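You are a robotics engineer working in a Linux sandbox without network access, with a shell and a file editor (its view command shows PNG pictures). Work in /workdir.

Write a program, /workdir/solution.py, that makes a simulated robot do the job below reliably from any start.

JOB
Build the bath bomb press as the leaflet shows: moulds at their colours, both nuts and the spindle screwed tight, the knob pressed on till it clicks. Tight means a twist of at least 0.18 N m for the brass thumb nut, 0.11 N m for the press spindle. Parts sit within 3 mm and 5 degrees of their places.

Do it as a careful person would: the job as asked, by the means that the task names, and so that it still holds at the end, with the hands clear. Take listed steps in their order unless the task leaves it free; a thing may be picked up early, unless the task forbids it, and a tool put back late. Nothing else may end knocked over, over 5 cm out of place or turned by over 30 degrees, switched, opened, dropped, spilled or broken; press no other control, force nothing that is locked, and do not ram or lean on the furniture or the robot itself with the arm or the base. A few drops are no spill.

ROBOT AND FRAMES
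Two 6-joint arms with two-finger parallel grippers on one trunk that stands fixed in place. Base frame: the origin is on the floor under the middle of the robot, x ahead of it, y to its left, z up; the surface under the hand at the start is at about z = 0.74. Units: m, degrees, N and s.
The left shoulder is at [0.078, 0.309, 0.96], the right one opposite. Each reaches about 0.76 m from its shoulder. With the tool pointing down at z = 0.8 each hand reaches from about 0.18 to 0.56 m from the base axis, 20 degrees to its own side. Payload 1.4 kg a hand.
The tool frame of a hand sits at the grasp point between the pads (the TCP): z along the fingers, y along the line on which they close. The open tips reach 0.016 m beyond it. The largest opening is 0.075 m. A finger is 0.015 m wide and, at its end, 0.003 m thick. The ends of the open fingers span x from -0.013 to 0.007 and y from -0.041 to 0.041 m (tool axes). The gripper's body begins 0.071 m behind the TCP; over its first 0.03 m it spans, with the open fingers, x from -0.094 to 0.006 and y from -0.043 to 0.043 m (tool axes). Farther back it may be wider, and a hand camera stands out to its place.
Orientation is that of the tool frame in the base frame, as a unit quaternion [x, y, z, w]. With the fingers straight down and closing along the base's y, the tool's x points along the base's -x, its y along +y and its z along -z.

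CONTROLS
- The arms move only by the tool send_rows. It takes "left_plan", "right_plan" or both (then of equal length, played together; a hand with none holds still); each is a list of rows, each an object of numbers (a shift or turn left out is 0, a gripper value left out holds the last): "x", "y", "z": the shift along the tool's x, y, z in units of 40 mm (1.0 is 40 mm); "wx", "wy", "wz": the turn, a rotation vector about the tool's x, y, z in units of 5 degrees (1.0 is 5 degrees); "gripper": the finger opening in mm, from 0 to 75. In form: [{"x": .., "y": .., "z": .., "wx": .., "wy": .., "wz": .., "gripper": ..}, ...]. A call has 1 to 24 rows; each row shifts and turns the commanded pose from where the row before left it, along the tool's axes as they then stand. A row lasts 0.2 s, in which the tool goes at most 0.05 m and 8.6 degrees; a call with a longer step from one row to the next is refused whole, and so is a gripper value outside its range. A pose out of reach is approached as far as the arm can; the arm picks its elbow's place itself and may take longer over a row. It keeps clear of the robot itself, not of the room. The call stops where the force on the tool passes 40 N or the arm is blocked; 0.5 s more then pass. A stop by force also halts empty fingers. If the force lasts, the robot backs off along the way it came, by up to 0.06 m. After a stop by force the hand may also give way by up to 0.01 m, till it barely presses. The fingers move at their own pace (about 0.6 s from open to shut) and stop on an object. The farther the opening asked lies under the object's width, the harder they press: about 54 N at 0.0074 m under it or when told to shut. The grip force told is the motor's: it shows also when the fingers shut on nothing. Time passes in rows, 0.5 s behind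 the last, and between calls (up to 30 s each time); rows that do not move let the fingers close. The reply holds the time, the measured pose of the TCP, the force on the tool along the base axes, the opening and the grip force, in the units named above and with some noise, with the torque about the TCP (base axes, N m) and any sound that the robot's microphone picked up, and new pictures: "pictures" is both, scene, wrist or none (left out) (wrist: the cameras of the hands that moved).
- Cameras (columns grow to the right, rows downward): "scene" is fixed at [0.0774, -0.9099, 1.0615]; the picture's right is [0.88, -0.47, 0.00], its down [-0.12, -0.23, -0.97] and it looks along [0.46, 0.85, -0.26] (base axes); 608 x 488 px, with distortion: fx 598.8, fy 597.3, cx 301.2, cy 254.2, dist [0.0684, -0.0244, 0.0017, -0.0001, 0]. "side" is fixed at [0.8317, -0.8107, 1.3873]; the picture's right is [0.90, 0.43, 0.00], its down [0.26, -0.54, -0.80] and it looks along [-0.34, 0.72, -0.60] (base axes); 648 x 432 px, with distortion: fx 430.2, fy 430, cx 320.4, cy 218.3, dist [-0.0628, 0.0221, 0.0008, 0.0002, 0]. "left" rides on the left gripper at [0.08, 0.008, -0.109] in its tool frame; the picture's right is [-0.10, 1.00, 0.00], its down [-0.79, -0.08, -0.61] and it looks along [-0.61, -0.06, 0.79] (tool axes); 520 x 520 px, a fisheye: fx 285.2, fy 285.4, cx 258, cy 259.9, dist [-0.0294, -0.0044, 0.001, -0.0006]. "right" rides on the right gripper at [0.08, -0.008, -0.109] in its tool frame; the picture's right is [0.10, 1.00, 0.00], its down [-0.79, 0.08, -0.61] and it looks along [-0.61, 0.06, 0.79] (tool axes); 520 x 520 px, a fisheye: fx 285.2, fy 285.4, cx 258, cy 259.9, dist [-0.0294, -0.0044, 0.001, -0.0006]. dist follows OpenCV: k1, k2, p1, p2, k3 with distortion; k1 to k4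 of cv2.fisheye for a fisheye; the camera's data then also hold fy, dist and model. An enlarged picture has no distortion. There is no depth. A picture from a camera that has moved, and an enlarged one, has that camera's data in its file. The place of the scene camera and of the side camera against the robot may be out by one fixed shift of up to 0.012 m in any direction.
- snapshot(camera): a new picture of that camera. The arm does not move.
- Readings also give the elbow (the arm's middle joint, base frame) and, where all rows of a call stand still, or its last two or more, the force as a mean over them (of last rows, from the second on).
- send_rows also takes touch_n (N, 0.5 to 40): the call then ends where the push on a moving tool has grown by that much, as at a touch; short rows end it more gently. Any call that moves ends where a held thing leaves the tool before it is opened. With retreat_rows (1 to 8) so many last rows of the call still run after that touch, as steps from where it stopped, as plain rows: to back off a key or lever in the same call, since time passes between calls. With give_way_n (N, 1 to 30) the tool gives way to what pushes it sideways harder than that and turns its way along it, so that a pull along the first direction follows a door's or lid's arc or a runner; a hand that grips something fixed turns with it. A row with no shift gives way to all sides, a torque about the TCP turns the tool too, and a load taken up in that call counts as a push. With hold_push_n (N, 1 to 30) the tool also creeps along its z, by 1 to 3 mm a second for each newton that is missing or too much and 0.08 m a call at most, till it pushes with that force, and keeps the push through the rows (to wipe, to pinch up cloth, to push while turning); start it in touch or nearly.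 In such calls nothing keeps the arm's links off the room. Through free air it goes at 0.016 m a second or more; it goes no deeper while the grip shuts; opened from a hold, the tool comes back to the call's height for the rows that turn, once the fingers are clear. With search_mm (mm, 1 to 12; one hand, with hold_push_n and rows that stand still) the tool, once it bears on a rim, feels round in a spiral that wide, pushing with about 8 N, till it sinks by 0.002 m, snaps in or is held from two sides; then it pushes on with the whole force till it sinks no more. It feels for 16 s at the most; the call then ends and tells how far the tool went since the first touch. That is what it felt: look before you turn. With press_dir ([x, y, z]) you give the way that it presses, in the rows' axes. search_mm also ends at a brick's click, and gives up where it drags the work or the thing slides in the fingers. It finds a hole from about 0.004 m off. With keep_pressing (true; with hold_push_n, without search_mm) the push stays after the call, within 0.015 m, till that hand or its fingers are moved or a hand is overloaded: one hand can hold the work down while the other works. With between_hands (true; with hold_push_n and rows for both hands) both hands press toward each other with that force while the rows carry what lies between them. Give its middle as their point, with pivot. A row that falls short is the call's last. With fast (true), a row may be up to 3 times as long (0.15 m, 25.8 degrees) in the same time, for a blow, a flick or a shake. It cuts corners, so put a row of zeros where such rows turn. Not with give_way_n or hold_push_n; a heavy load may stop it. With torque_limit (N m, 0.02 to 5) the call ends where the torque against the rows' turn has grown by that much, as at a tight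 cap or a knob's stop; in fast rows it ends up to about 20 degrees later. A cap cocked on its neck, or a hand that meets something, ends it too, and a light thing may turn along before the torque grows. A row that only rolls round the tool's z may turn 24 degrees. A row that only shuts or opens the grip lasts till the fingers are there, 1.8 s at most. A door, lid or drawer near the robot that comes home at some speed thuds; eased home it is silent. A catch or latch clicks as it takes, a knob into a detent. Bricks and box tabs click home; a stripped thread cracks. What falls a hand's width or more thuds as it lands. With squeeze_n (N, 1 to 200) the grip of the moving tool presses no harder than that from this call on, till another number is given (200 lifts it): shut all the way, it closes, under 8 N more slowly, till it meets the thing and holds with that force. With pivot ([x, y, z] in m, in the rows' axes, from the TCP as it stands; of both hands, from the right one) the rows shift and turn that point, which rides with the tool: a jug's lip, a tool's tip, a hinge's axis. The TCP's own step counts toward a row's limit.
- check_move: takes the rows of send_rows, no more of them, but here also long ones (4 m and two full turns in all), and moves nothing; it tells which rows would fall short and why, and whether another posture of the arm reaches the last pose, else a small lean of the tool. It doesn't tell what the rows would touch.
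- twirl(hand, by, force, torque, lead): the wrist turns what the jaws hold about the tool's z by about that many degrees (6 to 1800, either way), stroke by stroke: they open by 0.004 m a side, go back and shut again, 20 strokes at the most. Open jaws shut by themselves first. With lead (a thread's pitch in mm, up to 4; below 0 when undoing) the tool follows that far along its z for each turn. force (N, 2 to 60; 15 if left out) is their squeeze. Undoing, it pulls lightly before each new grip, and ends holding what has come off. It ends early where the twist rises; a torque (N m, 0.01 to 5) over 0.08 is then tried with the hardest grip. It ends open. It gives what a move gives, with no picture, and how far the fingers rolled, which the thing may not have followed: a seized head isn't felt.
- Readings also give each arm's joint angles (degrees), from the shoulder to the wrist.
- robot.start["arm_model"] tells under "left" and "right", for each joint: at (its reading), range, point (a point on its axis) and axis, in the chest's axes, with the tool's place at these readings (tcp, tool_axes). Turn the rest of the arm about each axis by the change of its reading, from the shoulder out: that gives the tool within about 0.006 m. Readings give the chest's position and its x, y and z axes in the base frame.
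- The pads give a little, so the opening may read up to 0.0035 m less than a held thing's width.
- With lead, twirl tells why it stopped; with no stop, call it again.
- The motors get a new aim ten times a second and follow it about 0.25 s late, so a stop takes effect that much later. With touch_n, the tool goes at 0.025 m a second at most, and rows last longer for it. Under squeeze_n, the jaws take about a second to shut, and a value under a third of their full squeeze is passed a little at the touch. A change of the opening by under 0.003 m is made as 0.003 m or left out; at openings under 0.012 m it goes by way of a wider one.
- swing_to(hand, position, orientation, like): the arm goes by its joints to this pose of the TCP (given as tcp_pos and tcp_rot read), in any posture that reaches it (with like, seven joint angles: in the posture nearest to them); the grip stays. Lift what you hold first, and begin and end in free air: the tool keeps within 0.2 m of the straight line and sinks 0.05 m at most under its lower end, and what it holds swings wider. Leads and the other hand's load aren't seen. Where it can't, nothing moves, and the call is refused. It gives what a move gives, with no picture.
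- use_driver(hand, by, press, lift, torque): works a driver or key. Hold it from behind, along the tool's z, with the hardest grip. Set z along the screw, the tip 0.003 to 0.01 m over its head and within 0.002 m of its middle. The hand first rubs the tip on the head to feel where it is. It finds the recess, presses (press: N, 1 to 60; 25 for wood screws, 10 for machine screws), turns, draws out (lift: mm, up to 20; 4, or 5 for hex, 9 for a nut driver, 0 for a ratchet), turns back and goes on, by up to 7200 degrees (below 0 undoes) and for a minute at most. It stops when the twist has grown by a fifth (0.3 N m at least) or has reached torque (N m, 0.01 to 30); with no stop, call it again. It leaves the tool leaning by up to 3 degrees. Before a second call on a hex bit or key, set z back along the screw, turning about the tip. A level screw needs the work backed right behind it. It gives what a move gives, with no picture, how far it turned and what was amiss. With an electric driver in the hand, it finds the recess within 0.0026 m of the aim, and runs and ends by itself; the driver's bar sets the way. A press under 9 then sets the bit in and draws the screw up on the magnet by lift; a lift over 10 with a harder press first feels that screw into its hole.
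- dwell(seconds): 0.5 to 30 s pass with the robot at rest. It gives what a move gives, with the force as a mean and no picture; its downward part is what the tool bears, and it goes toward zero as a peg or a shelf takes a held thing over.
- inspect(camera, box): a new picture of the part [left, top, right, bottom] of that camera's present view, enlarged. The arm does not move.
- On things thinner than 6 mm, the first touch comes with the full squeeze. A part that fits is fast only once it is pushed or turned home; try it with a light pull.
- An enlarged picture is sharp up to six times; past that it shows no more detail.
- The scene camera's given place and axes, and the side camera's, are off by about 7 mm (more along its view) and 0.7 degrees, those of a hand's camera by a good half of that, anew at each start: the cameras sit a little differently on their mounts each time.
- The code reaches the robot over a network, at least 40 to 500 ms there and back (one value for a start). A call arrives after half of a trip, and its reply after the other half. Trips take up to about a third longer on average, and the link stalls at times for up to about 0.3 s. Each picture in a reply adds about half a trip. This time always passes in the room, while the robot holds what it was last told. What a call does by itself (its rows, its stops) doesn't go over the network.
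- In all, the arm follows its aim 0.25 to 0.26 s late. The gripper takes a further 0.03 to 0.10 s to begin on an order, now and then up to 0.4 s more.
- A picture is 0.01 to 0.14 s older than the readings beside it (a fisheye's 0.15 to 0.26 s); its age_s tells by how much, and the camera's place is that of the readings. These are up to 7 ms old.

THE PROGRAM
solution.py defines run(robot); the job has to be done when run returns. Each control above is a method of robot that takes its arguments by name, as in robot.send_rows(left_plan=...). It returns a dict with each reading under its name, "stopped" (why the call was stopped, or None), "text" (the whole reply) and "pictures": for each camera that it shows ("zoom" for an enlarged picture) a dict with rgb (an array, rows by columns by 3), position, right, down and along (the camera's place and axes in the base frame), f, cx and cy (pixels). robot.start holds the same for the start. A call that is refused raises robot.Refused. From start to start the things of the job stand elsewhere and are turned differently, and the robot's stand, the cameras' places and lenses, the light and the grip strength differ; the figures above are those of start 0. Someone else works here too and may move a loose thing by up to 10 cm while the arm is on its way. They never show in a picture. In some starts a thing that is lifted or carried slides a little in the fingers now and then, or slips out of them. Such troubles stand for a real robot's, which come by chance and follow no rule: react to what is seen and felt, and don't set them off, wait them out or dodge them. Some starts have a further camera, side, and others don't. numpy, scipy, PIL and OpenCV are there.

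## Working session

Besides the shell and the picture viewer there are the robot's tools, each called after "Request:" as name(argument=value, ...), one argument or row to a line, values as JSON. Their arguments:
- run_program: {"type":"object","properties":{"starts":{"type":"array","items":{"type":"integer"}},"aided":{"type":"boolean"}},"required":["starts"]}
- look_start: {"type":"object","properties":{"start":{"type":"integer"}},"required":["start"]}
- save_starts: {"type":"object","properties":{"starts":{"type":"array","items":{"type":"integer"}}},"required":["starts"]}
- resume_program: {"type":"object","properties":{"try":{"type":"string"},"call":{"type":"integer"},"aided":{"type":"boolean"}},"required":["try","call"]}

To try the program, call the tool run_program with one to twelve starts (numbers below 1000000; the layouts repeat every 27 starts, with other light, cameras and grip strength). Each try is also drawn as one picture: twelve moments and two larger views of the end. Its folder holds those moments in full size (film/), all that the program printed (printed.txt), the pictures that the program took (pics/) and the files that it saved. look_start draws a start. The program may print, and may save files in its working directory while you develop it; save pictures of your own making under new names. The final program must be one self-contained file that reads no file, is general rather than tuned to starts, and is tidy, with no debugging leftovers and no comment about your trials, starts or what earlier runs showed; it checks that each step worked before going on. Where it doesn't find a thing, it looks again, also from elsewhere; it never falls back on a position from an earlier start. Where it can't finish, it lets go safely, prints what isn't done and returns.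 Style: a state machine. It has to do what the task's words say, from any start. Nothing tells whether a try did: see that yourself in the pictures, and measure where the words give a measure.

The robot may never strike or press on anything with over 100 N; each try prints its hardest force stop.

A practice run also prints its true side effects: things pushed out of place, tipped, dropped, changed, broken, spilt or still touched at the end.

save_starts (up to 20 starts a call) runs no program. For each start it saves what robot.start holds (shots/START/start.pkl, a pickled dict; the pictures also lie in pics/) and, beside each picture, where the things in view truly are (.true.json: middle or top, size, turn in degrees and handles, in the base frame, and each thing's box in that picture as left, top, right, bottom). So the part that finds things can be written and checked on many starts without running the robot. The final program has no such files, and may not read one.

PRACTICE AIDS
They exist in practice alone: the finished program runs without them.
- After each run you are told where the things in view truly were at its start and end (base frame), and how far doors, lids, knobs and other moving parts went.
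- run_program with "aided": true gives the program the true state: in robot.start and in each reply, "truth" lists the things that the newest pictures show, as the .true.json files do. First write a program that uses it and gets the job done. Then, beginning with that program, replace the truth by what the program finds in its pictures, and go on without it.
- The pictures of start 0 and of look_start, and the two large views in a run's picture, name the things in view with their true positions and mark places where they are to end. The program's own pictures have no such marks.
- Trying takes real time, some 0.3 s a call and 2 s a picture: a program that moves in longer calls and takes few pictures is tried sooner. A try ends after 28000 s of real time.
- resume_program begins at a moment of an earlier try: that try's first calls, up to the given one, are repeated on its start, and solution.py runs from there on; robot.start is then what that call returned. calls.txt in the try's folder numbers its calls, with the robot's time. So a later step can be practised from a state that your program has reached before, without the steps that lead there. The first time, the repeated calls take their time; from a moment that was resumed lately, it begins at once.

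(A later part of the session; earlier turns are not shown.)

Request:
run_program(
  starts=[109,127,117,132],
)

```text
start 109: the program ran to its end; ended at 2417 s after 947 calls; force stops 1, the hardest at 40 N; side effects: none; picture: runs/029_start109/film.png
truly, at the start (base frame, m): press base middle [0.475, -0.128, 0.81], turned -96.0 degrees; pink lower mould middle [0.442, 0.117, 0.759], turned -89.0 degrees; mould sleeve middle [0.704, 0.197, 0.766], turned 93.0 degrees; pink upper mould middle [0.524, 0.203, 0.762], turned -89.0 degrees; yellow lower mould middle [0.438, 0.285, 0.759], turned -89.0 degrees; mould sleeve middle [0.608, 0.205, 0.77], turned -89.0 degrees; yellow upper mould middle [0.526, 0.119, 0.762], turned -89.0 degrees; teal lower mould middle [0.44, 0.201, 0.759], turned -89.0 degrees; mould sleeve middle [0.61, 0.121, 0.77], turned -89.0 degrees; teal upper mould middle [0.509, 0.356, 0.758], turned -11.0 degrees; wide press plate middle [0.59, -0.12, 0.761], turned -90.0 degrees; red head bar middle [0.696, -0.164, 0.755], turned -90.0 degrees; stop tube middle [0.56, -0.35, 0.775], turned -90.0 degrees; stop tube middle [0.618, -0.425, 0.771], turned -163.0 degrees; brass thumb nut middle [0.48, -0.345, 0.751], turned -90.0 degrees; brass thumb nut middle [0.48, -0.405, 0.751], turned -90.0 degrees
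truly, at the end (base frame, m): press base middle [0.313, 0.026, 0.809], turned -16.0 degrees; pink lower mould middle [0.24, 0.054, 0.767], turned 23.0 degrees; mould sleeve middle [0.239, 0.055, 0.784], turned 26.0 degrees; pink upper mould middle [0.239, 0.054, 0.802], turned -95.0 degrees; yellow lower mould middle [0.315, 0.031, 0.768], turned -109.0 degrees; mould sleeve middle [0.315, 0.031, 0.785], turned -72.0 degrees; yellow upper mould middle [0.314, 0.031, 0.803], turned -137.0 degrees; teal lower mould middle [0.389, 0.009, 0.769], turned 18.0 degrees; mould sleeve middle [0.389, 0.009, 0.786], turned -108.0 degrees; teal upper mould middle [0.388, 0.008, 0.804], turned 81.0 degrees; wide press plate middle [0.315, 0.031, 0.827], turned -16.0 degrees; red head bar middle [0.314, 0.033, 0.861], turned 163.0 degrees; stop tube middle [0.446, -0.008, 0.792], turned 36.0 degrees; stop tube middle [0.183, 0.071, 0.789], turned -2.0 degrees; brass thumb nut middle [0.446, -0.007, 0.877], turned 102.0 degrees; brass thumb nut middle [0.183, 0.071, 0.874], turned -98.0 degrees
Not done: spindle, knob
5751 s real, 2417 s; 681 spindle: the spindle is not where it was; 763 spindle: the spindle does not come tight; 795 spindle: the left hand is held up; 811 spindle: the base is not where it was; 913 spindle: the right hand is held up; 925 spindle: the fingers missed the spindle; 929 spindle: the right hand is held up; 933 spindle: the right hand is held up; 937 spindle: the right hand is held up; 941 spindle: the right hand is held up; 944 spindle: ); the commanded pose is now the measured one

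start 127: the program ran to its end; ended at 1384 s after 740 calls; force stops 0; side effects: none; picture: runs/029_start127/film.png
truly, at the start (base frame, m): press base middle [0.468, -0.125, 0.81], turned -87.0 degrees; pink lower mould middle [0.463, 0.127, 0.759], turned -92.0 degrees; mould sleeve middle [0.636, 0.289, 0.77], turned -92.0 degrees; pink upper mould middle [0.549, 0.208, 0.762], turned -92.0 degrees; yellow lower mould middle [0.468, 0.295, 0.759], turned -92.0 degrees; mould sleeve middle [0.633, 0.205, 0.77], turned -92.0 degrees; yellow upper mould middle [0.547, 0.124, 0.762], turned -92.0 degrees; teal lower mould middle [0.465, 0.211, 0.759], turned -92.0 degrees; mould sleeve middle [0.63, 0.121, 0.77], turned -92.0 degrees; teal upper mould middle [0.616, 0.365, 0.758], turned 52.0 degrees; wide press plate middle [0.59, -0.12, 0.761], turned -90.0 degrees; red head bar middle [0.657, -0.12, 0.763], turned -90.0 degrees; stop tube middle [0.554, -0.378, 0.775], turned -92.0 degrees; stop tube middle [0.532, -0.483, 0.775], turned 98.0 degrees; brass thumb nut middle [0.474, -0.37, 0.751], turned -92.0 degrees; brass thumb nut middle [0.484, -0.432, 0.751], turned -138.0 degrees
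truly, at the end (base frame, m): press base middle [0.29, 0.0, 0.81], turned -91.0 degrees; pink lower mould middle [0.297, 0.078, 0.769], turned -30.0 degrees; mould sleeve middle [0.296, 0.077, 0.786], turned -175.0 degrees; pink upper mould middle [0.296, 0.078, 0.804], turned 147.0 degrees; yellow lower mould middle [0.296, 0.001, 0.769], turned -170.0 degrees; mould sleeve middle [0.296, 0.0, 0.786], turned -142.0 degrees; yellow upper mould middle [0.296, 0.0, 0.804], turned -17.0 degrees; teal lower mould middle [0.295, -0.078, 0.769], turned -60.0 degrees; mould sleeve middle [0.295, -0.078, 0.786], turned -160.0 degrees; teal upper mould middle [0.294, -0.078, 0.804], turned -14.0 degrees; wide press plate middle [0.296, 0.001, 0.828], turned -91.0 degrees; red head bar middle [0.297, 0.001, 0.862], turned 89.0 degrees; stop tube middle [0.294, -0.136, 0.791], turned -33.0 degrees; stop tube middle [0.298, 0.137, 0.791], turned -153.0 degrees; brass thumb nut middle [0.294, -0.137, 0.877], turned 30.0 degrees; brass thumb nut middle [0.298, 0.137, 0.877], turned -6.0 degrees
The press is built.
3028 s real, 1384 s; 623 spindle: the right hand is held up

start 117: the program ran to its end; ended at 1970 s after 841 calls; force stops 0; side effects: none; picture: runs/029_start117/film.png
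truly, at the start (base frame, m): press base middle [0.49, -0.058, 0.81], turned -89.0 degrees; pink lower mould middle [0.463, 0.174, 0.759], turned -87.0 degrees; mould sleeve middle [0.621, 0.351, 0.77], turned -87.0 degrees; pink upper mould middle [0.542, 0.262, 0.762], turned -87.0 degrees; yellow lower mould middle [0.453, 0.341, 0.759], turned -87.0 degrees; mould sleeve middle [0.631, 0.276, 0.77], turned 84.0 degrees; yellow upper mould middle [0.547, 0.179, 0.762], turned -87.0 degrees; teal lower mould middle [0.458, 0.257, 0.759], turned -87.0 degrees; mould sleeve middle [0.638, 0.195, 0.77], turned 74.0 degrees; teal upper mould middle [0.537, 0.346, 0.762], turned -87.0 degrees; wide press plate middle [0.59, -0.07, 0.761], turned -90.0 degrees; red head bar middle [0.657, -0.07, 0.763], turned -90.0 degrees; stop tube middle [0.56, -0.3, 0.775], turned -90.0 degrees; stop tube middle [0.597, -0.359, 0.761], turned 138.0 degrees; brass thumb nut middle [0.48, -0.295, 0.751], turned -90.0 degrees; brass thumb nut middle [0.453, -0.409, 0.751], turned -2.0 degrees
truly, at the end (base frame, m): press base middle [0.292, 0.002, 0.81], turned -90.0 degrees; pink lower mould middle [0.298, 0.08, 0.769], turned -53.0 degrees; mould sleeve middle [0.298, 0.08, 0.786], turned 180.0 degrees; pink upper mould middle [0.299, 0.079, 0.804], turned 176.0 degrees; yellow lower mould middle [0.298, 0.003, 0.769], turned 140.0 degrees; mould sleeve middle [0.298, 0.003, 0.786], turned 55.0 degrees; yellow upper mould middle [0.299, 0.003, 0.804], turned 150.0 degrees; teal lower mould middle [0.299, -0.076, 0.769], turned -46.0 degrees; mould sleeve middle [0.299, -0.076, 0.786], turned -12.0 degrees; teal upper mould middle [0.299, -0.076, 0.804], turned -25.0 degrees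; wide press plate middle [0.298, 0.002, 0.828], turned 90.0 degrees; red head bar middle [0.299, 0.003, 0.862], turned -90.0 degrees; stop tube middle [0.297, -0.135, 0.791], turned 102.0 degrees; stop tube middle [0.299, 0.139, 0.791], turned 137.0 degrees; brass thumb nut middle [0.298, -0.135, 0.877], turned 96.0 degrees; brass thumb nut middle [0.298, 0.139, 0.877], turned 128.0 degrees
The press is built.
3781 s real, 1970 s; 314 tube: the right hand is held up; 323 tube: the right hand is held up; 334 tube: the right hand is held up; 343 tube: the right hand is held up; 370 tube: the tube is not where it was; 539 nut: the nut is not where it was; 622 nut: the nut is not where it was

start 132: the program ran to its end; ended at 1395 s after 725 calls; force stops 0; side effects: none; picture: runs/029_start132/film.png
truly, at the start (base frame, m): press base middle [0.45, -0.067, 0.81], turned 83.0 degrees; pink lower mould middle [0.461, 0.166, 0.759], turned -90.0 degrees; mould sleeve middle [0.677, 0.413, 0.766], turned -178.0 degrees; pink upper mould middle [0.545, 0.25, 0.762], turned -90.0 degrees; yellow lower mould middle [0.461, 0.334, 0.759], turned -90.0 degrees; mould sleeve middle [0.644, 0.245, 0.77], turned 26.0 degrees; yellow upper mould middle [0.545, 0.166, 0.762], turned -90.0 degrees; teal lower mould middle [0.461, 0.25, 0.759], turned -90.0 degrees; mould sleeve middle [0.629, 0.166, 0.77], turned -90.0 degrees; teal upper mould middle [0.481, 0.412, 0.758], turned 131.0 degrees; wide press plate middle [0.59, -0.07, 0.761], turned -90.0 degrees; red head bar middle [0.663, -0.047, 0.763], turned 93.0 degrees; stop tube middle [0.56, -0.3, 0.775], turned -90.0 degrees; stop tube middle [0.589, -0.51, 0.771], turned 22.0 degrees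; brass thumb nut middle [0.48, -0.295, 0.751], turned -90.0 degrees; brass thumb nut middle [0.48, -0.355, 0.751], turned -90.0 degrees
truly, at the end (base frame, m): press base middle [0.303, -0.002, 0.81], turned 90.0 degrees; pink lower mould middle [0.297, -0.08, 0.769], turned 12.0 degrees; mould sleeve middle [0.298, -0.079, 0.786], turned 44.0 degrees; pink upper mould middle [0.299, -0.08, 0.804], turned -166.0 degrees; yellow lower mould middle [0.296, -0.002, 0.769], turned -75.0 degrees; mould sleeve middle [0.297, -0.002, 0.786], turned -91.0 degrees; yellow upper mould middle [0.296, -0.002, 0.804], turned -21.0 degrees; teal lower mould middle [0.297, 0.076, 0.769], turned 144.0 degrees; mould sleeve middle [0.297, 0.076, 0.786], turned -145.0 degrees; teal upper mould middle [0.297, 0.076, 0.804], turned 94.0 degrees; wide press plate middle [0.297, -0.002, 0.828], turned 90.0 degrees; red head bar middle [0.297, -0.002, 0.862], turned -90.0 degrees; stop tube middle [0.297, 0.135, 0.791], turned -27.0 degrees; stop tube middle [0.296, -0.139, 0.791], turned 99.0 degrees; brass thumb nut middle [0.297, 0.135, 0.877], turned -32.0 degrees; brass thumb nut middle [0.297, -0.139, 0.877], turned 42.0 degrees
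The press is built.
2985 s real, 1395 s;
```

```bash
cd /workdir; awk '$1>=640 && $1<=815' runs/029_start109/notes.txt | cut -c1-170 | grep -v "route\|== rewind\|== screw"
```

```text
 640 1474    twist 33 0.3 -50.7
 641 1476 == release nut left
 644 1479     look l base:0.72 nut:0.70
 644 1479   sits [-0.12 -1.14  0.23] 2.3
 644 1479 == tick_off nut left
 644 1479   ticked [ -0.09 136.3  110.13]
 644 1479 == choose nut left
 644 1479   sits [ 284.19 -629.49  -95.28] 0.5
 644 1479   sits [ 284.19 -629.49  -95.28] 0.5
 644 1479 == plan spindle left
 644 1479   plan right True 1.15 0.35 [-0.57  0.   -0.82] [ 597.3  -618.97  739.45] [ 0.   -0.01  1.  ]
 644 1479 == grasp spindle right
 647 1491     look r cream:0.70 spind:0.71
 647 1491   at grasp [ -4.08  -1.62 -49.28  -0.05  -0.75   0.31]
 649 1494   shifted spindle [ 0.63  2.31 -0.1   0.04  0.07  0.43] 0.41 0.72
 649 1494     look r spind:0.72
 649 1494   at grasp [  1.71  -2.21 -28.9    0.17   0.23   0.33]
 651 1496     look r spind:0.73
 651 1496   at grasp [ -0.06   0.56 -29.62  -0.01   0.33  -0.1 ]
 653 1498     look r spind:0.63
 653 1498   at grasp [-0.81  0.67  2.84  0.09 -0.18 -0.2 ]
 655 1500   shifted spindle [-1.35 -1.8   0.26 -0.07 -0.12 -0.66] 0.38 0.66
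 655 1500     look r spind:0.66
 655 1500   at grasp [ 7.73  1.21  2.63 -0.34  1.17 -0.22]
 657 1502     look r spind:0.68
 657 1502   at grasp [-6.63 -0.3  -2.31  0.24 -0.93 -0.23]
 659 1504     look r spind:0.65
 659 1504   at grasp [ 6.83  1.27  3.51 -0.17  0.76  0.  ]
 661 1508   took spindle 26.6
 663 1509   shifted spindle [-0.05  1.2   0.53  1.07 -0.13 -0.04] 0.68 0.78
 663 1509     look r spind:0.78
 663 1509   in hand [ 4.53  0.09  4.87 -0.79  0.51  0.61]
 663 1509 == bring spindle right
 666 1519     look r base:0.71 spind:0.67
 666 1519 == enter spindle right
 666 1519     align [ 1.52  1.65 13.87  0.49 -0.39 -0.08]
 667 1522     align [-1.34 -0.23  0.96  0.08  0.31  0.25]
 668 1522     look r base:0.64 spind:0.73
 668 1522     align [-1.09 -0.28  0.86  0.02  0.21  0.29]
 669 1524     align [-0.63 -1.79 -2.38 -0.55  0.29 -0.17]
 670 1525     align [ 0.15  0.49  2.16 -0.39  0.2  -0.1 ]
 672 1527     look r base:0.65 spind:0.68
 672 1527   entered [ 0.47  0.6  -5.68 -0.23  0.14 -0.15]
 672 1527 == lower spindle right
 674 1530     look r base:0.72 spind:0.66
 674 1530   seated [ 0.91  1.15 10.99  0.08 -0.16 -0.16]
 676 1534 == regrip spindle right
 679 1542     look r base:0.75 spind:0.46
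 681 1544     look r base:0.79 spind:0.40
 681 1544 TROUBLE the spindle is not where it was
 681 1544 == recover spindle right
 684 1549     look r spind:0.57
 684 1549 == choose spindle right
 684 1549   sits [1.11 0.76 7.14] 2.2
 684 1549 == regrip spindle left
 688 1563   shifted spindle [-2.16  2.59 -6.12  0.05  0.28  0.03] 0.26 0.57
 688 1563     look l base:0.81 spind:0.57
 690 1566   shifted spindle [-0.06 -0.86 -2.15 -0.17  1.75  0.48] 0.57 0.67
 690 1566     look l base:0.74 spind:0.67
 691 1571    turned False 0.03 0.027 94 -0.944064426372492
 693 1575     look l base:0.73 spind:0.48
 694 1580    turned False 0.04 0.027 94 -1.2890052122004931
 696 1583   shifted spindle [-1.86 -3.11 -0.23  3.1   0.9  -0.1 ] 0.33 0.43
 696 1583     look l base:0.75 spind:0.43
 697 1588    turned False 0.04 0.0274 94 -2.3240484634860508
 699 1592     look l base:0.76 spind:0.36
 700 1597    turned False -0.01 0.0274 94 -3.107551949233553
 702 1601   shifted spindle [ 2.34  3.58  2.21 -3.25 -0.12 -0.68] 0.31 0.65
 702 1601     look l base:0.73 spind:0.65
 703 1606    turned False -0.01 0.0274 94 -1.5492924517773332
 705 1610     look l base:0.79 spind:0.64
 706 1615    turned False 0.04 0.0274 94 -2.1230791268871343
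 708 1618   shifted spindle [ 2.01  0.13  1.4   0.37 -2.69 -0.13] 0.48 0.73
 708 1618     look l base:0.75 spind:0.73
 709 1624    turned False 0.0 0.0274 94 -1.521595205434977
 711 1627     look l base:0.76 spind:0.52
 712 1632    turned False 0.01 0.027 93 -1.9550305685811509
 714 1636     look l base:0.74 spind:0.57
 715 1641    turned False 0.04 0.0274 93 -2.029926114078819
 717 1644     look l base:0.76 spind:0.63
 718 1649    turned False -0.02 0.027 93 -2.050109879878505
 720 1653   shifted spindle [-0.93 -1.03 -0.01 -0.32  2.29  0.27] 0.53 0.64
 720 1653     look l base:0.74 spind:0.64
 721 1658    turned False 0.03 0.0274 94 -2.8833641541858697
 723 1662   shifted spindle [-0.91 -3.73  0.52  3.37 -2.29  0.12] 0.3 0.46
 723 1662     look l base:0.76 spind:0.46
 724 1667    turned False 0.01 0.0274 93 -3.293987783362013
 726 1670   shifted spindle [ 0.3   3.01  0.92 -4.18  3.32 -0.07] 0.35 0.57
 726 1670     look l base:0.75 spind:0.57
 727 1675    turned False -0.02 0.0274 94 -2.8061758846915694
 729 1679     look l base:0.75 spind:0.55
 730 1684    turned False 0.03 0.0274 93 -3.324691397076805
 732 1688     look l base:0.74 spind:0.57
 733 1693    turned False 0.0 0.0274 93 -3.5728869073981713
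 735 1696   shifted spindle [ 1.34  0.28  2.65 -0.56 -2.54 -0.23] 0.47 0.63
 735 1696     look l base:0.77 spind:0.63
 736 1701    turned False 0.01 0.0274 93 -1.764442192578727
 738 1705   shifted spindle [-2.48 -0.19  0.77 -0.48  2.89  0.13] 0.48 0.59
 738 1705     look l base:0.76 spind:0.59
 739 1710    turned False 0.01 0.027 94 -1.837065142588031
 741 1713   shifted spindle [ 0.07 -0.61  1.06 -0.59  0.42  2.21] 0.4 0.53
 741 1713     look l base:0.76 spind:0.53
 742 1718    turned False 0.01 0.027 93 -1.6107351033211046
 744 1721     look l base:0.76 spind:0.57
 745 1726    turned False 0.03 0.0274 94 -1.339446947534043
 747 1730   shifted spindle [ 0.25 -1.23  0.93 -0.69  0.03 -0.36] 0.48 0.56
 747 1730     look l base:0.76 spind:0.56
 748 1735    turned False 0.02 0.0274 93 -1.2047409107033218
 750 1738   shifted spindle [ 0.17 -1.26  0.75 -0.28 -0.24  0.01] 0.46 0.58
 750 1738     look l base:0.75 spind:0.58
 751 1743    turned False 0.03 0.0274 94 -1.2358034510684632
 753 1746   shifted spindle [ 0.1   1.9   0.14  0.83 -0.61 -0.13] 0.52 0.61
 753 1746     look l base:0.74 spind:0.61
 754 1751    turned False -0.02 0.0274 93 -2.042322397486174
 756 1755   shifted spindle [ 0.55 -1.18  0.94 -0.48  0.35 -2.15] 0.35 0.66
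 756 1755     look l base:0.76 spind:0.66
 757 1760    turned False -0.03 0.0274 93 -1.8735246601989388
 759 1763     look l base:0.76 spind:0.61
 760 1768    turned False 0.0 0.027 93 -2.625086065361515
 762 1772     look l base:0.77 spind:0.44
 763 1777    turned False -0.01 0.0274 93 -2.445455044638578
 763 1777 TROUBLE the spindle does not come tight
 763 1777 == recover spindle left
 766 1780   shifted spindle [-1.08  1.29 -0.74 -1.09 -3.36 -1.37] 0.52 0.72
 766 1780     look l spind:0.72
 766 1780 == choose spindle left
 766 1780   sits [ 0.09 -0.8  -3.97] 2.6
 766 1780 == regrip spindle left
 769 1791   shifted spindle [ 0.24 -0.46  2.08  1.03  2.27 -0.52] 0.65 0.75
 769 1791     look l base:0.81 spind:0.75
 771 1793   shifted spindle [ 0.43  0.86 -0.84  2.23 -0.04 -0.03] 0.55 0.76
 771 1793     look l base:0.75 spind:0.76
 772 1798    turned False 0.04 0.027 93 -2.7176425218091538
 774 1802   shifted base [ 1.87  0.53  0.1   0.17 -0.1   0.24] 0.53 0.77
 774 1802   shifted spindle [ 1.23 -0.52  1.95  0.18  0.39 -1.79] 0.34 0.51
 774 1802     look l base:0.77 bar:0.13 spind:0.51
 775 1807    turned False 0.01 0.0274 94 -1.7337684785941718
 777 1810     look l base:0.74 spind:0.59
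 778 1815    turned False -0.01 0.0274 93 -2.4517054659227284
 780 1818     look l base:0.78 spind:0.54
 781 1824    turned False 0.01 0.0274 93 -2.898053419952319
 783 1827     look l base:0.76 spind:0.61
 784 1832    turned False 0.02 0.0274 93 -3.290176466788594
 786 1836     look l base:0.77 spind:0.48
 787 1841    turned False 0.04 0.0277 93 -3.330987680908379
 789 1844     look l base:0.78 spind:0.57
 790 1849    turned False 0.03 0.0274 93 -3.395436112270488
 792 1853     look l base:0.68 spind:0.36
 793 1858    turned False 0.02 0.0274 94 -4.123670019624441
 795 1863 TROUBLE the left hand is held up
 795 1863 == recover spindle left
 798 1866   shifted spindle [25.2  -4.49  2.91  2.44  1.12  0.46] 0.31 0.73
 798 1866     look l base:0.10 nut:0.25 nut:0.12 plate:0.04 bar:0.07 spind:0.73
 798 1866 == choose spindle left
 798 1866   sits [12.64 23.92 -2.68] 4.1
 798 1866   sits [12.64 23.92 -2.68] 4.1
 798 1866 == plan spindle left
 798 1866   plan right True 1.21 0.1 [ 0.17  0.   -0.98] [309.88  27.75 830.01] [0.07 0.03 1.  ]
 798 1866 == grasp spindle right
 801 1882   shifted spindle [ 1.53  0.38 -1.13 -0.81 -0.79  1.78] 0.59 0.77
 801 1882     look r base:0.17 nut:0.12 plate:0.17 bar:0.15 spind:0.77
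 801 1882   at grasp [ -0.98   3.24 -54.23   0.24   0.14   2.29]
 803 1885   shifted spindle [-0.67 -0.09  0.46 -0.14 -0.03  1.01] 0.5 0.69
 803 1885     look r base:0.16 nut:0.02 bar:0.10 spind:0.69
 803 1885   at grasp [  0.13  -0.46 -25.45   0.02   0.25   1.14]
 805 1888     look r base:0.13 nut:0.05 bar:0.19 spind:0.61
 805 1888   at grasp [-0.72 -0.12 -0.44  0.27 -0.09 -0.25]
 806 1889   took spindle 27.0
 808 1892     look r base:0.11 nut:0.06 bar:0.12 spind:0.72
 808 1892   in hand [ 0.64 -0.02  0.56 -0.13 -0.05  0.58]
 808 1892 == bring spindle right
 811 1903     look r base:0.17 nut:0.27 nut:0.15 plate:0.12 bar:0.25 spind:0.76
 811 1903   lost base [297.02   3.38 757.6 ]
 811 1903 TROUBLE the base is not where it was
 811 1903 == recover spindle right
 813 1905     look r nut:0.19 nut:0.27 plate:0.09 bar:0.20 spind:0.79
 813 1905 == choose spindle right
 813 1905 == search spindle right
```

View /workdir/runs/029_start109/film.png

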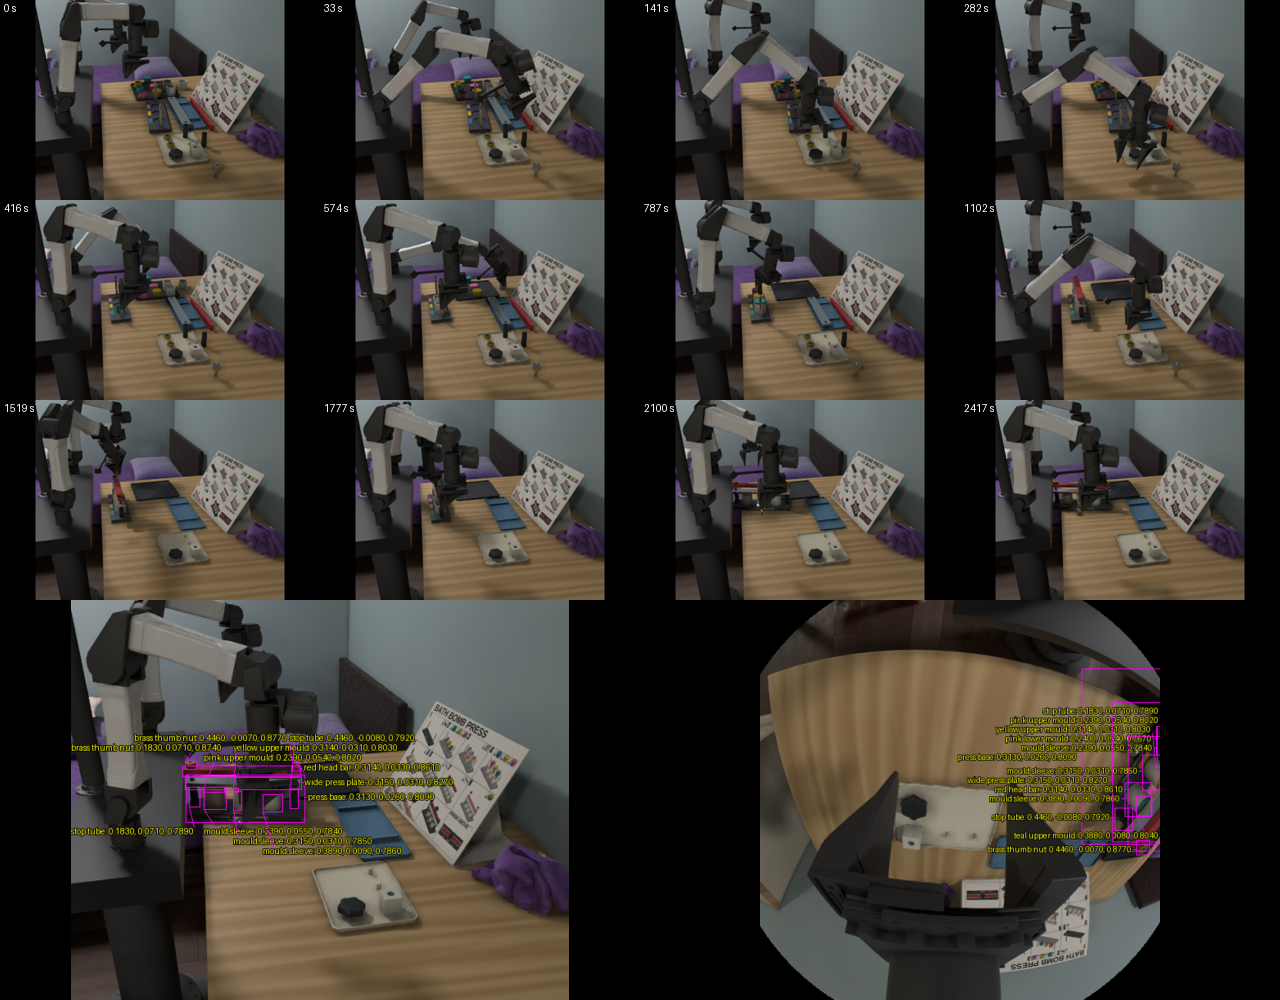

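```bash
cd /workdir && ls && wc -l src/*.py && cat build.sh && sed -n 1,400p runs/029_start109/notes.txt | tail -150
```

```text
bak
build.sh
cal0.pkl
cal13.pkl
calib.py
cl.py
dims.py
e1.py
e6.py
e7.py
e8.py
ed.py
exp_head.py
f1.out
fake.py
fing.py
hooks.txt
kin.py
lib.py
mont.py
old
ov.py
pics
py
rp.py
runs
shapes0.py
shots
solution.py
src
start0
t10.py
t11.py
t12.py
t13.py
t14.py
t15.py
t16.py
t17.py
t18.py
t19.py
t2.py
t20.py
t21.py
t22.py
t23.py
t24.py
t25.py
t26.py
t27.py
t28.py
t29.py
t3.py
t30.py
t30a.out
t30b.out
t31.py
t32.py
t33.py
t34.py
t35.py
t36.py
t37.py
t38.py
t39.py
t4.py
t40.py
t41.py
t42.py
t43.py
t44.py
t45.py
t46.py
t47.py
t48.py
t49.py
t5.py
t50.py
t51.py
t52.py
t53.py
t54.py
t55.py
t56.py
t57.py
t58.py
t59.py
t6.py
t60.py
t61.py
t62.py
t7.py
t8.py
t9.py
tools.py
truth.py
v
vis.py
    90 src/dev.py
    21 src/p0_head.py
    74 src/p1_geo.py
   208 src/p2_parts.py
   131 src/p2_shape.py
   122 src/p2_view.py
   155 src/p3_arm.py
   426 src/p4_world.py
   328 src/p5_plan.py
   153 src/p6_rig.py
   617 src/p7_job.py
    11 src/p8_run.py
  2336 total
#!/bin/bash
# usage: build.sh [STOP_AT] [RESUME]
cd /workdir; cat src/p0_head.py src/p1_geo.py src/p2_view.py src/p2_shape.py src/p2_parts.py src/p3_arm.py src/p4_world.py src/p[5-9]*.py src/dev.py > lib.py
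echo "STOP_AT, RESUME = '$1', '$2'" >> lib.py
 167  517   plan left True 1.3 0.2 [-0.34  0.   -0.94] [608.91 205.67 743.85] [-0.01  0.    1.  ]
 167  517 == grasp sleeve left
 167  517   route left 0.86 0.0
 169  526     look l sleev:0.88 black:0.54
 169  526   at grasp [ -0.47   2.41 -53.51   0.17  -0.22  -0.11]
 171  529   shifted sleeve [ 0.03 -1.67 -0.06 -0.08  0.01  0.04] 0.73 0.82
 171  529     look l sleev:0.82
 171  529   at grasp [ -0.15  -0.15 -27.76  -0.33   0.03   0.  ]
 173  531     look l sleev:0.76
 173  531   at grasp [-0.8  -0.99 -0.46  0.25 -0.12  0.17]
 174  534   took sleeve 53.3
 176  535     look l sleev:0.76
 176  535   in hand [ 1.57  0.1  -0.43  0.23  0.25 -0.23]
 176  535 == bring sleeve left
 176  535   route left 0.86 0.0
 178  541     look l base:0.79 sleev:0.76
 178  541 == enter sleeve left
 178  541     align [-2.22  0.17 10.87 -0.28 -0.3   0.43]
 179  544     align [ 1.08  1.17 -1.54  0.24  0.04  0.14]
 180  544   shifted base [ 1.09 -1.27 -0.17  0.47 -0.23  0.21] 0.74 0.82
 180  544     look l base:0.82 plow:0.27 sleev:0.84
 180  544     align [ 0.02  2.71 -1.44 -0.18  0.27 -0.08]
 181  546     align [ 1.39 -1.34 -0.02 -0.13  0.08 -0.21]
 182  547     align [-1.36  0.95 -1.69  0.13  0.02 -0.34]
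 183  548     align [ 0.78  0.32  1.71  0.22 -0.01 -0.17]
 185  550     look l base:0.81 plow:0.47 sleev:0.82
 185  550   entered [ 0.31  0.44 -4.98  0.33  0.07 -0.19]
 185  550 == lower sleeve left
 187  553     look l base:0.79 plow:0.35 sleev:0.76
 187  553   seated [ 0.11  0.01  0.67  0.05 -0.03 -0.09]
 187  553 == release sleeve left
 190  557     look l base:0.81 plow:0.38 sleev:0.90
 190  557   sits [0.3  0.41 0.31] 0.7
 190  557 == tick_off sleeve left
 190  557   ticked [ 0.95 -0.88  0.2 ]
 190  557 == choose sleeve left
 190  557   sits [413.09 108.04 -18.82] 0.7
 190  557 == plan sleeve left
 190  557   plan left False 1.1 0.4 [-0.64  0.   -0.77] [705.22 197.31 740.89] [-0.01  0.01  1.  ]
 190  557 == grasp sleeve left
 190  557   route left 0.86 0.0
 192  569     look l sleev:0.79 black:0.72
 192  569   at grasp [ -1.44   2.33 -52.87  -0.3   -0.19  -0.3 ]
 194  572     look l sleev:0.81
 194  572   at grasp [ -1.85  -0.68 -28.18   0.13  -0.44   0.27]
 196  574     look l sleev:0.71
 196  574   at grasp [ 1.73 -2.02 -0.11  0.21 -0.12 -0.22]
 197  576   took sleeve 53.3
 199  578     look l sleev:0.73
 199  578   in hand [-1.55  0.01 -0.24  0.13  0.59  0.32]
 199  578 == set_down sleeve left
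 199  578   stage [340. 220. 740.] [0. 0. 1.] [0. 0. 1.]
 199  578   route left 0.86 0.0
 201  586     look l sleev:0.72 pupp:0.24
 203  590   set down [ 1.16  1.28 -0.8  -0.06  0.06 -0.08]
 206  593     look l sleev:0.79 pupp:0.44
 206  593 == choose sleeve left
 206  593   sits [ 49.22 139.77 -18.91] 0.4
 206  593 == plan sleeve left
 206  593   plan left True 1.5 0.0 [ 0.  0. -1.] [341.17 219.71 739.37] [-0.01  0.    1.  ]
 206  593 == grasp sleeve left
 206  593   route left 0.86 0.0
 208  600   shifted black tray [ 1.21 -0.29  0.08 -0.06 -0.02 -0.01] 0.54 0.63
 208  600     look l sleev:0.88 black:0.63
 208  600   at grasp [ -0.3    1.09 -49.58  -0.1   -0.02  -0.  ]
 210  603     look l sleev:0.86
 210  603   at grasp [  0.61  -0.44 -29.2   -0.12   0.24  -0.1 ]
 212  606     look l sleev:0.81
 212  606   at grasp [-0.03  0.11  1.54 -0.05  0.11 -0.1 ]
 213  608   took sleeve 52.9
 215  610     look l sleev:0.79
 215  610   in hand [-0.01 -0.2  -1.71 -0.03  0.01 -0.11]
 215  610 == bring sleeve left
 215  610   route left 0.97 0.0
 217  617     look l base:0.64 sleev:0.79
 217  617 == enter sleeve left
 217  617     align [ 1.4  -1.11 11.15  0.08 -0.14  0.11]
 218  619     align [ 0.03 -0.35 -1.03  0.   -0.23  0.03]
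 219  619     look l base:0.61 sleev:0.79
 219  619     align [ 0.28  0.06 -1.07  0.08 -0.28  0.08]
 221  622     look l base:0.66 sleev:0.78
 221  622   entered [-0.03  0.54 -5.73  0.08 -0.31  0.05]
 221  622 == lower sleeve left
 223  625   shifted base [ 0.5   0.83  0.09 -0.13  0.08  0.21] 0.58 0.72
 223  625     look l base:0.72 sleev:0.75
 223  625   seated [-0.37  0.21  0.88  0.19 -0.06 -0.04]
 223  625 == release sleeve left
 226  628     look l base:0.68 sleev:0.93
 226  628   sits [-0.65  0.27 -0.4 ] 0.4
 226  628 == tick_off sleeve left
 226  628   ticked [-0.29 77.87 -0.21]
 226  628 == choose sleeve left
 226  628   sits [218.49 425.77 -42.73] 1.0
 226  628 == plan teal upper mould left
 226  628   plan left True 1.5 0.0 [ 0.  0. -1.] [508.19 355.22 739.92] [-0.01  0.01  1.  ]
 226  628 == grasp teal upper mould left
 226  628   route left 0.86 0.0
 228  637   shifted teal upper mould [ 0.38 -0.99 -0.58  0.02  0.13  0.04] 0.72 0.83
 228  637     look l tupp:0.83 black:0.54
 228  637   at grasp [  3.55   2.85 -50.49  -0.13   0.24  -0.15]
 230  640     look l tupp:0.80
 230  640   at grasp [ -0.37  -1.75 -29.62   0.3   -0.14   0.03]
 232  642   shifted teal upper mould [ 0.17  1.67 -0.27  0.18  0.1  -0.01] 0.78 0.9
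 232  642     look l tupp:0.90
 232  642   at grasp [-1.19 -0.88 -1.35  0.33 -0.19 -0.14]
 233  645   took teal upper mould 52.6
 235  646     look l tupp:0.92
 235  646   in hand [ 0.83 -0.01  0.54 -0.03  0.03  0.06]
 235  646 == bring teal upper mould left
 235  646   route left 0.9 0.0
 237  654     look l base:0.71 tupp:0.96
 237  654 == enter teal upper mould left
 237  654     align [ 0.41 -2.64 13.61 -0.04 -0.02 -0.32]
 238  656     align [ 1.71  1.96 -1.75  0.05 -0.    0.26]
 239  657     align [-0.    0.86  0.4   0.18  0.01  0.37]
 240  657   shifted base [-1.01 -0.9   0.03 -0.01 -0.09 -0.07] 0.65 0.73
 240  657     look l base:0.73 tupp:0.93
 240  657     align [1.08 1.53 0.45 0.17 0.19 0.45]
 241  659     align [-0.2   1.03 -0.86  0.05  0.18 -0.47]
 242  661     align [ 1.23 -1.19  2.96 -0.14  0.02 -0.25]
 243  662     align [-1.89  1.46 -2.9   0.22 -0.03 -0.25]
 244  663     align [ 1.22 -0.78  2.63 -0.31 -0.25 -0.26]
 247  666     look l base:0.65 tupp:0.89
 247  666   entered [-1.1   0.36 -6.86 -0.3  -0.01 -0.23]
 247  666 == lower teal upper mould left
 249  669     look l base:0.69 tupp:0.89
 249  669   seated [-0.42  0.74  0.94  0.06 -0.17  0.32]
 249  669 == release teal upper mould left
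 252  673     look l base:0.70 tupp:0.88
 252  673   sits [-0.39  0.53  0.2 ] 0.3
 252  673 == tick_off teal upper mould left
 252  673   ticked [  0.97 -77.75  26.27]
 252  673 == choose teal upper mould left
 252  673   sits [233.03 111.79 -40.43] 0.4
 252  673 == plan yellow upper mould left
 252  673   plan left True 1.5 0.0 [ 0.  0. -1.] [526.65 118.78 743.52] [-0.01  0.    1.  ]
 252  673 == grasp yellow upper mould left
 252  673   route left 0.86 -0.4
 254  683   shifted yellow upper mould [-0.16 -2.29 -0.17 -0.02  0.03  0.01] 0.35 0.82
 254  683     look l yupp:0.82 pupp:0.47 plate:0.33 bar:0.40 black:0.55
 254  683   at grasp [ -3.52   0.74 -52.94  -0.     0.13   0.37]
 256  685     look l yupp:0.83 plate:0.30
 256  685   at grasp [  2.21   1.55 -28.21   0.1    0.05   0.24]
 258  688   shifted yellow upper mould [-0.    2.    0.15  0.07  0.01  0.07] 0.24 0.84
 258  688     look l yupp:0.84
 258  688   at grasp [ 2.2  -0.83  0.08  0.05  0.15 -0.17]
 260  690     look l yupp:0.90
 260  690   at grasp [ 0.38 -0.68 -0.11 -0.07  0.2  -0.19]
 261  692   took yellow upper mould 52.6
 263  694     look l yupp:0.81
```

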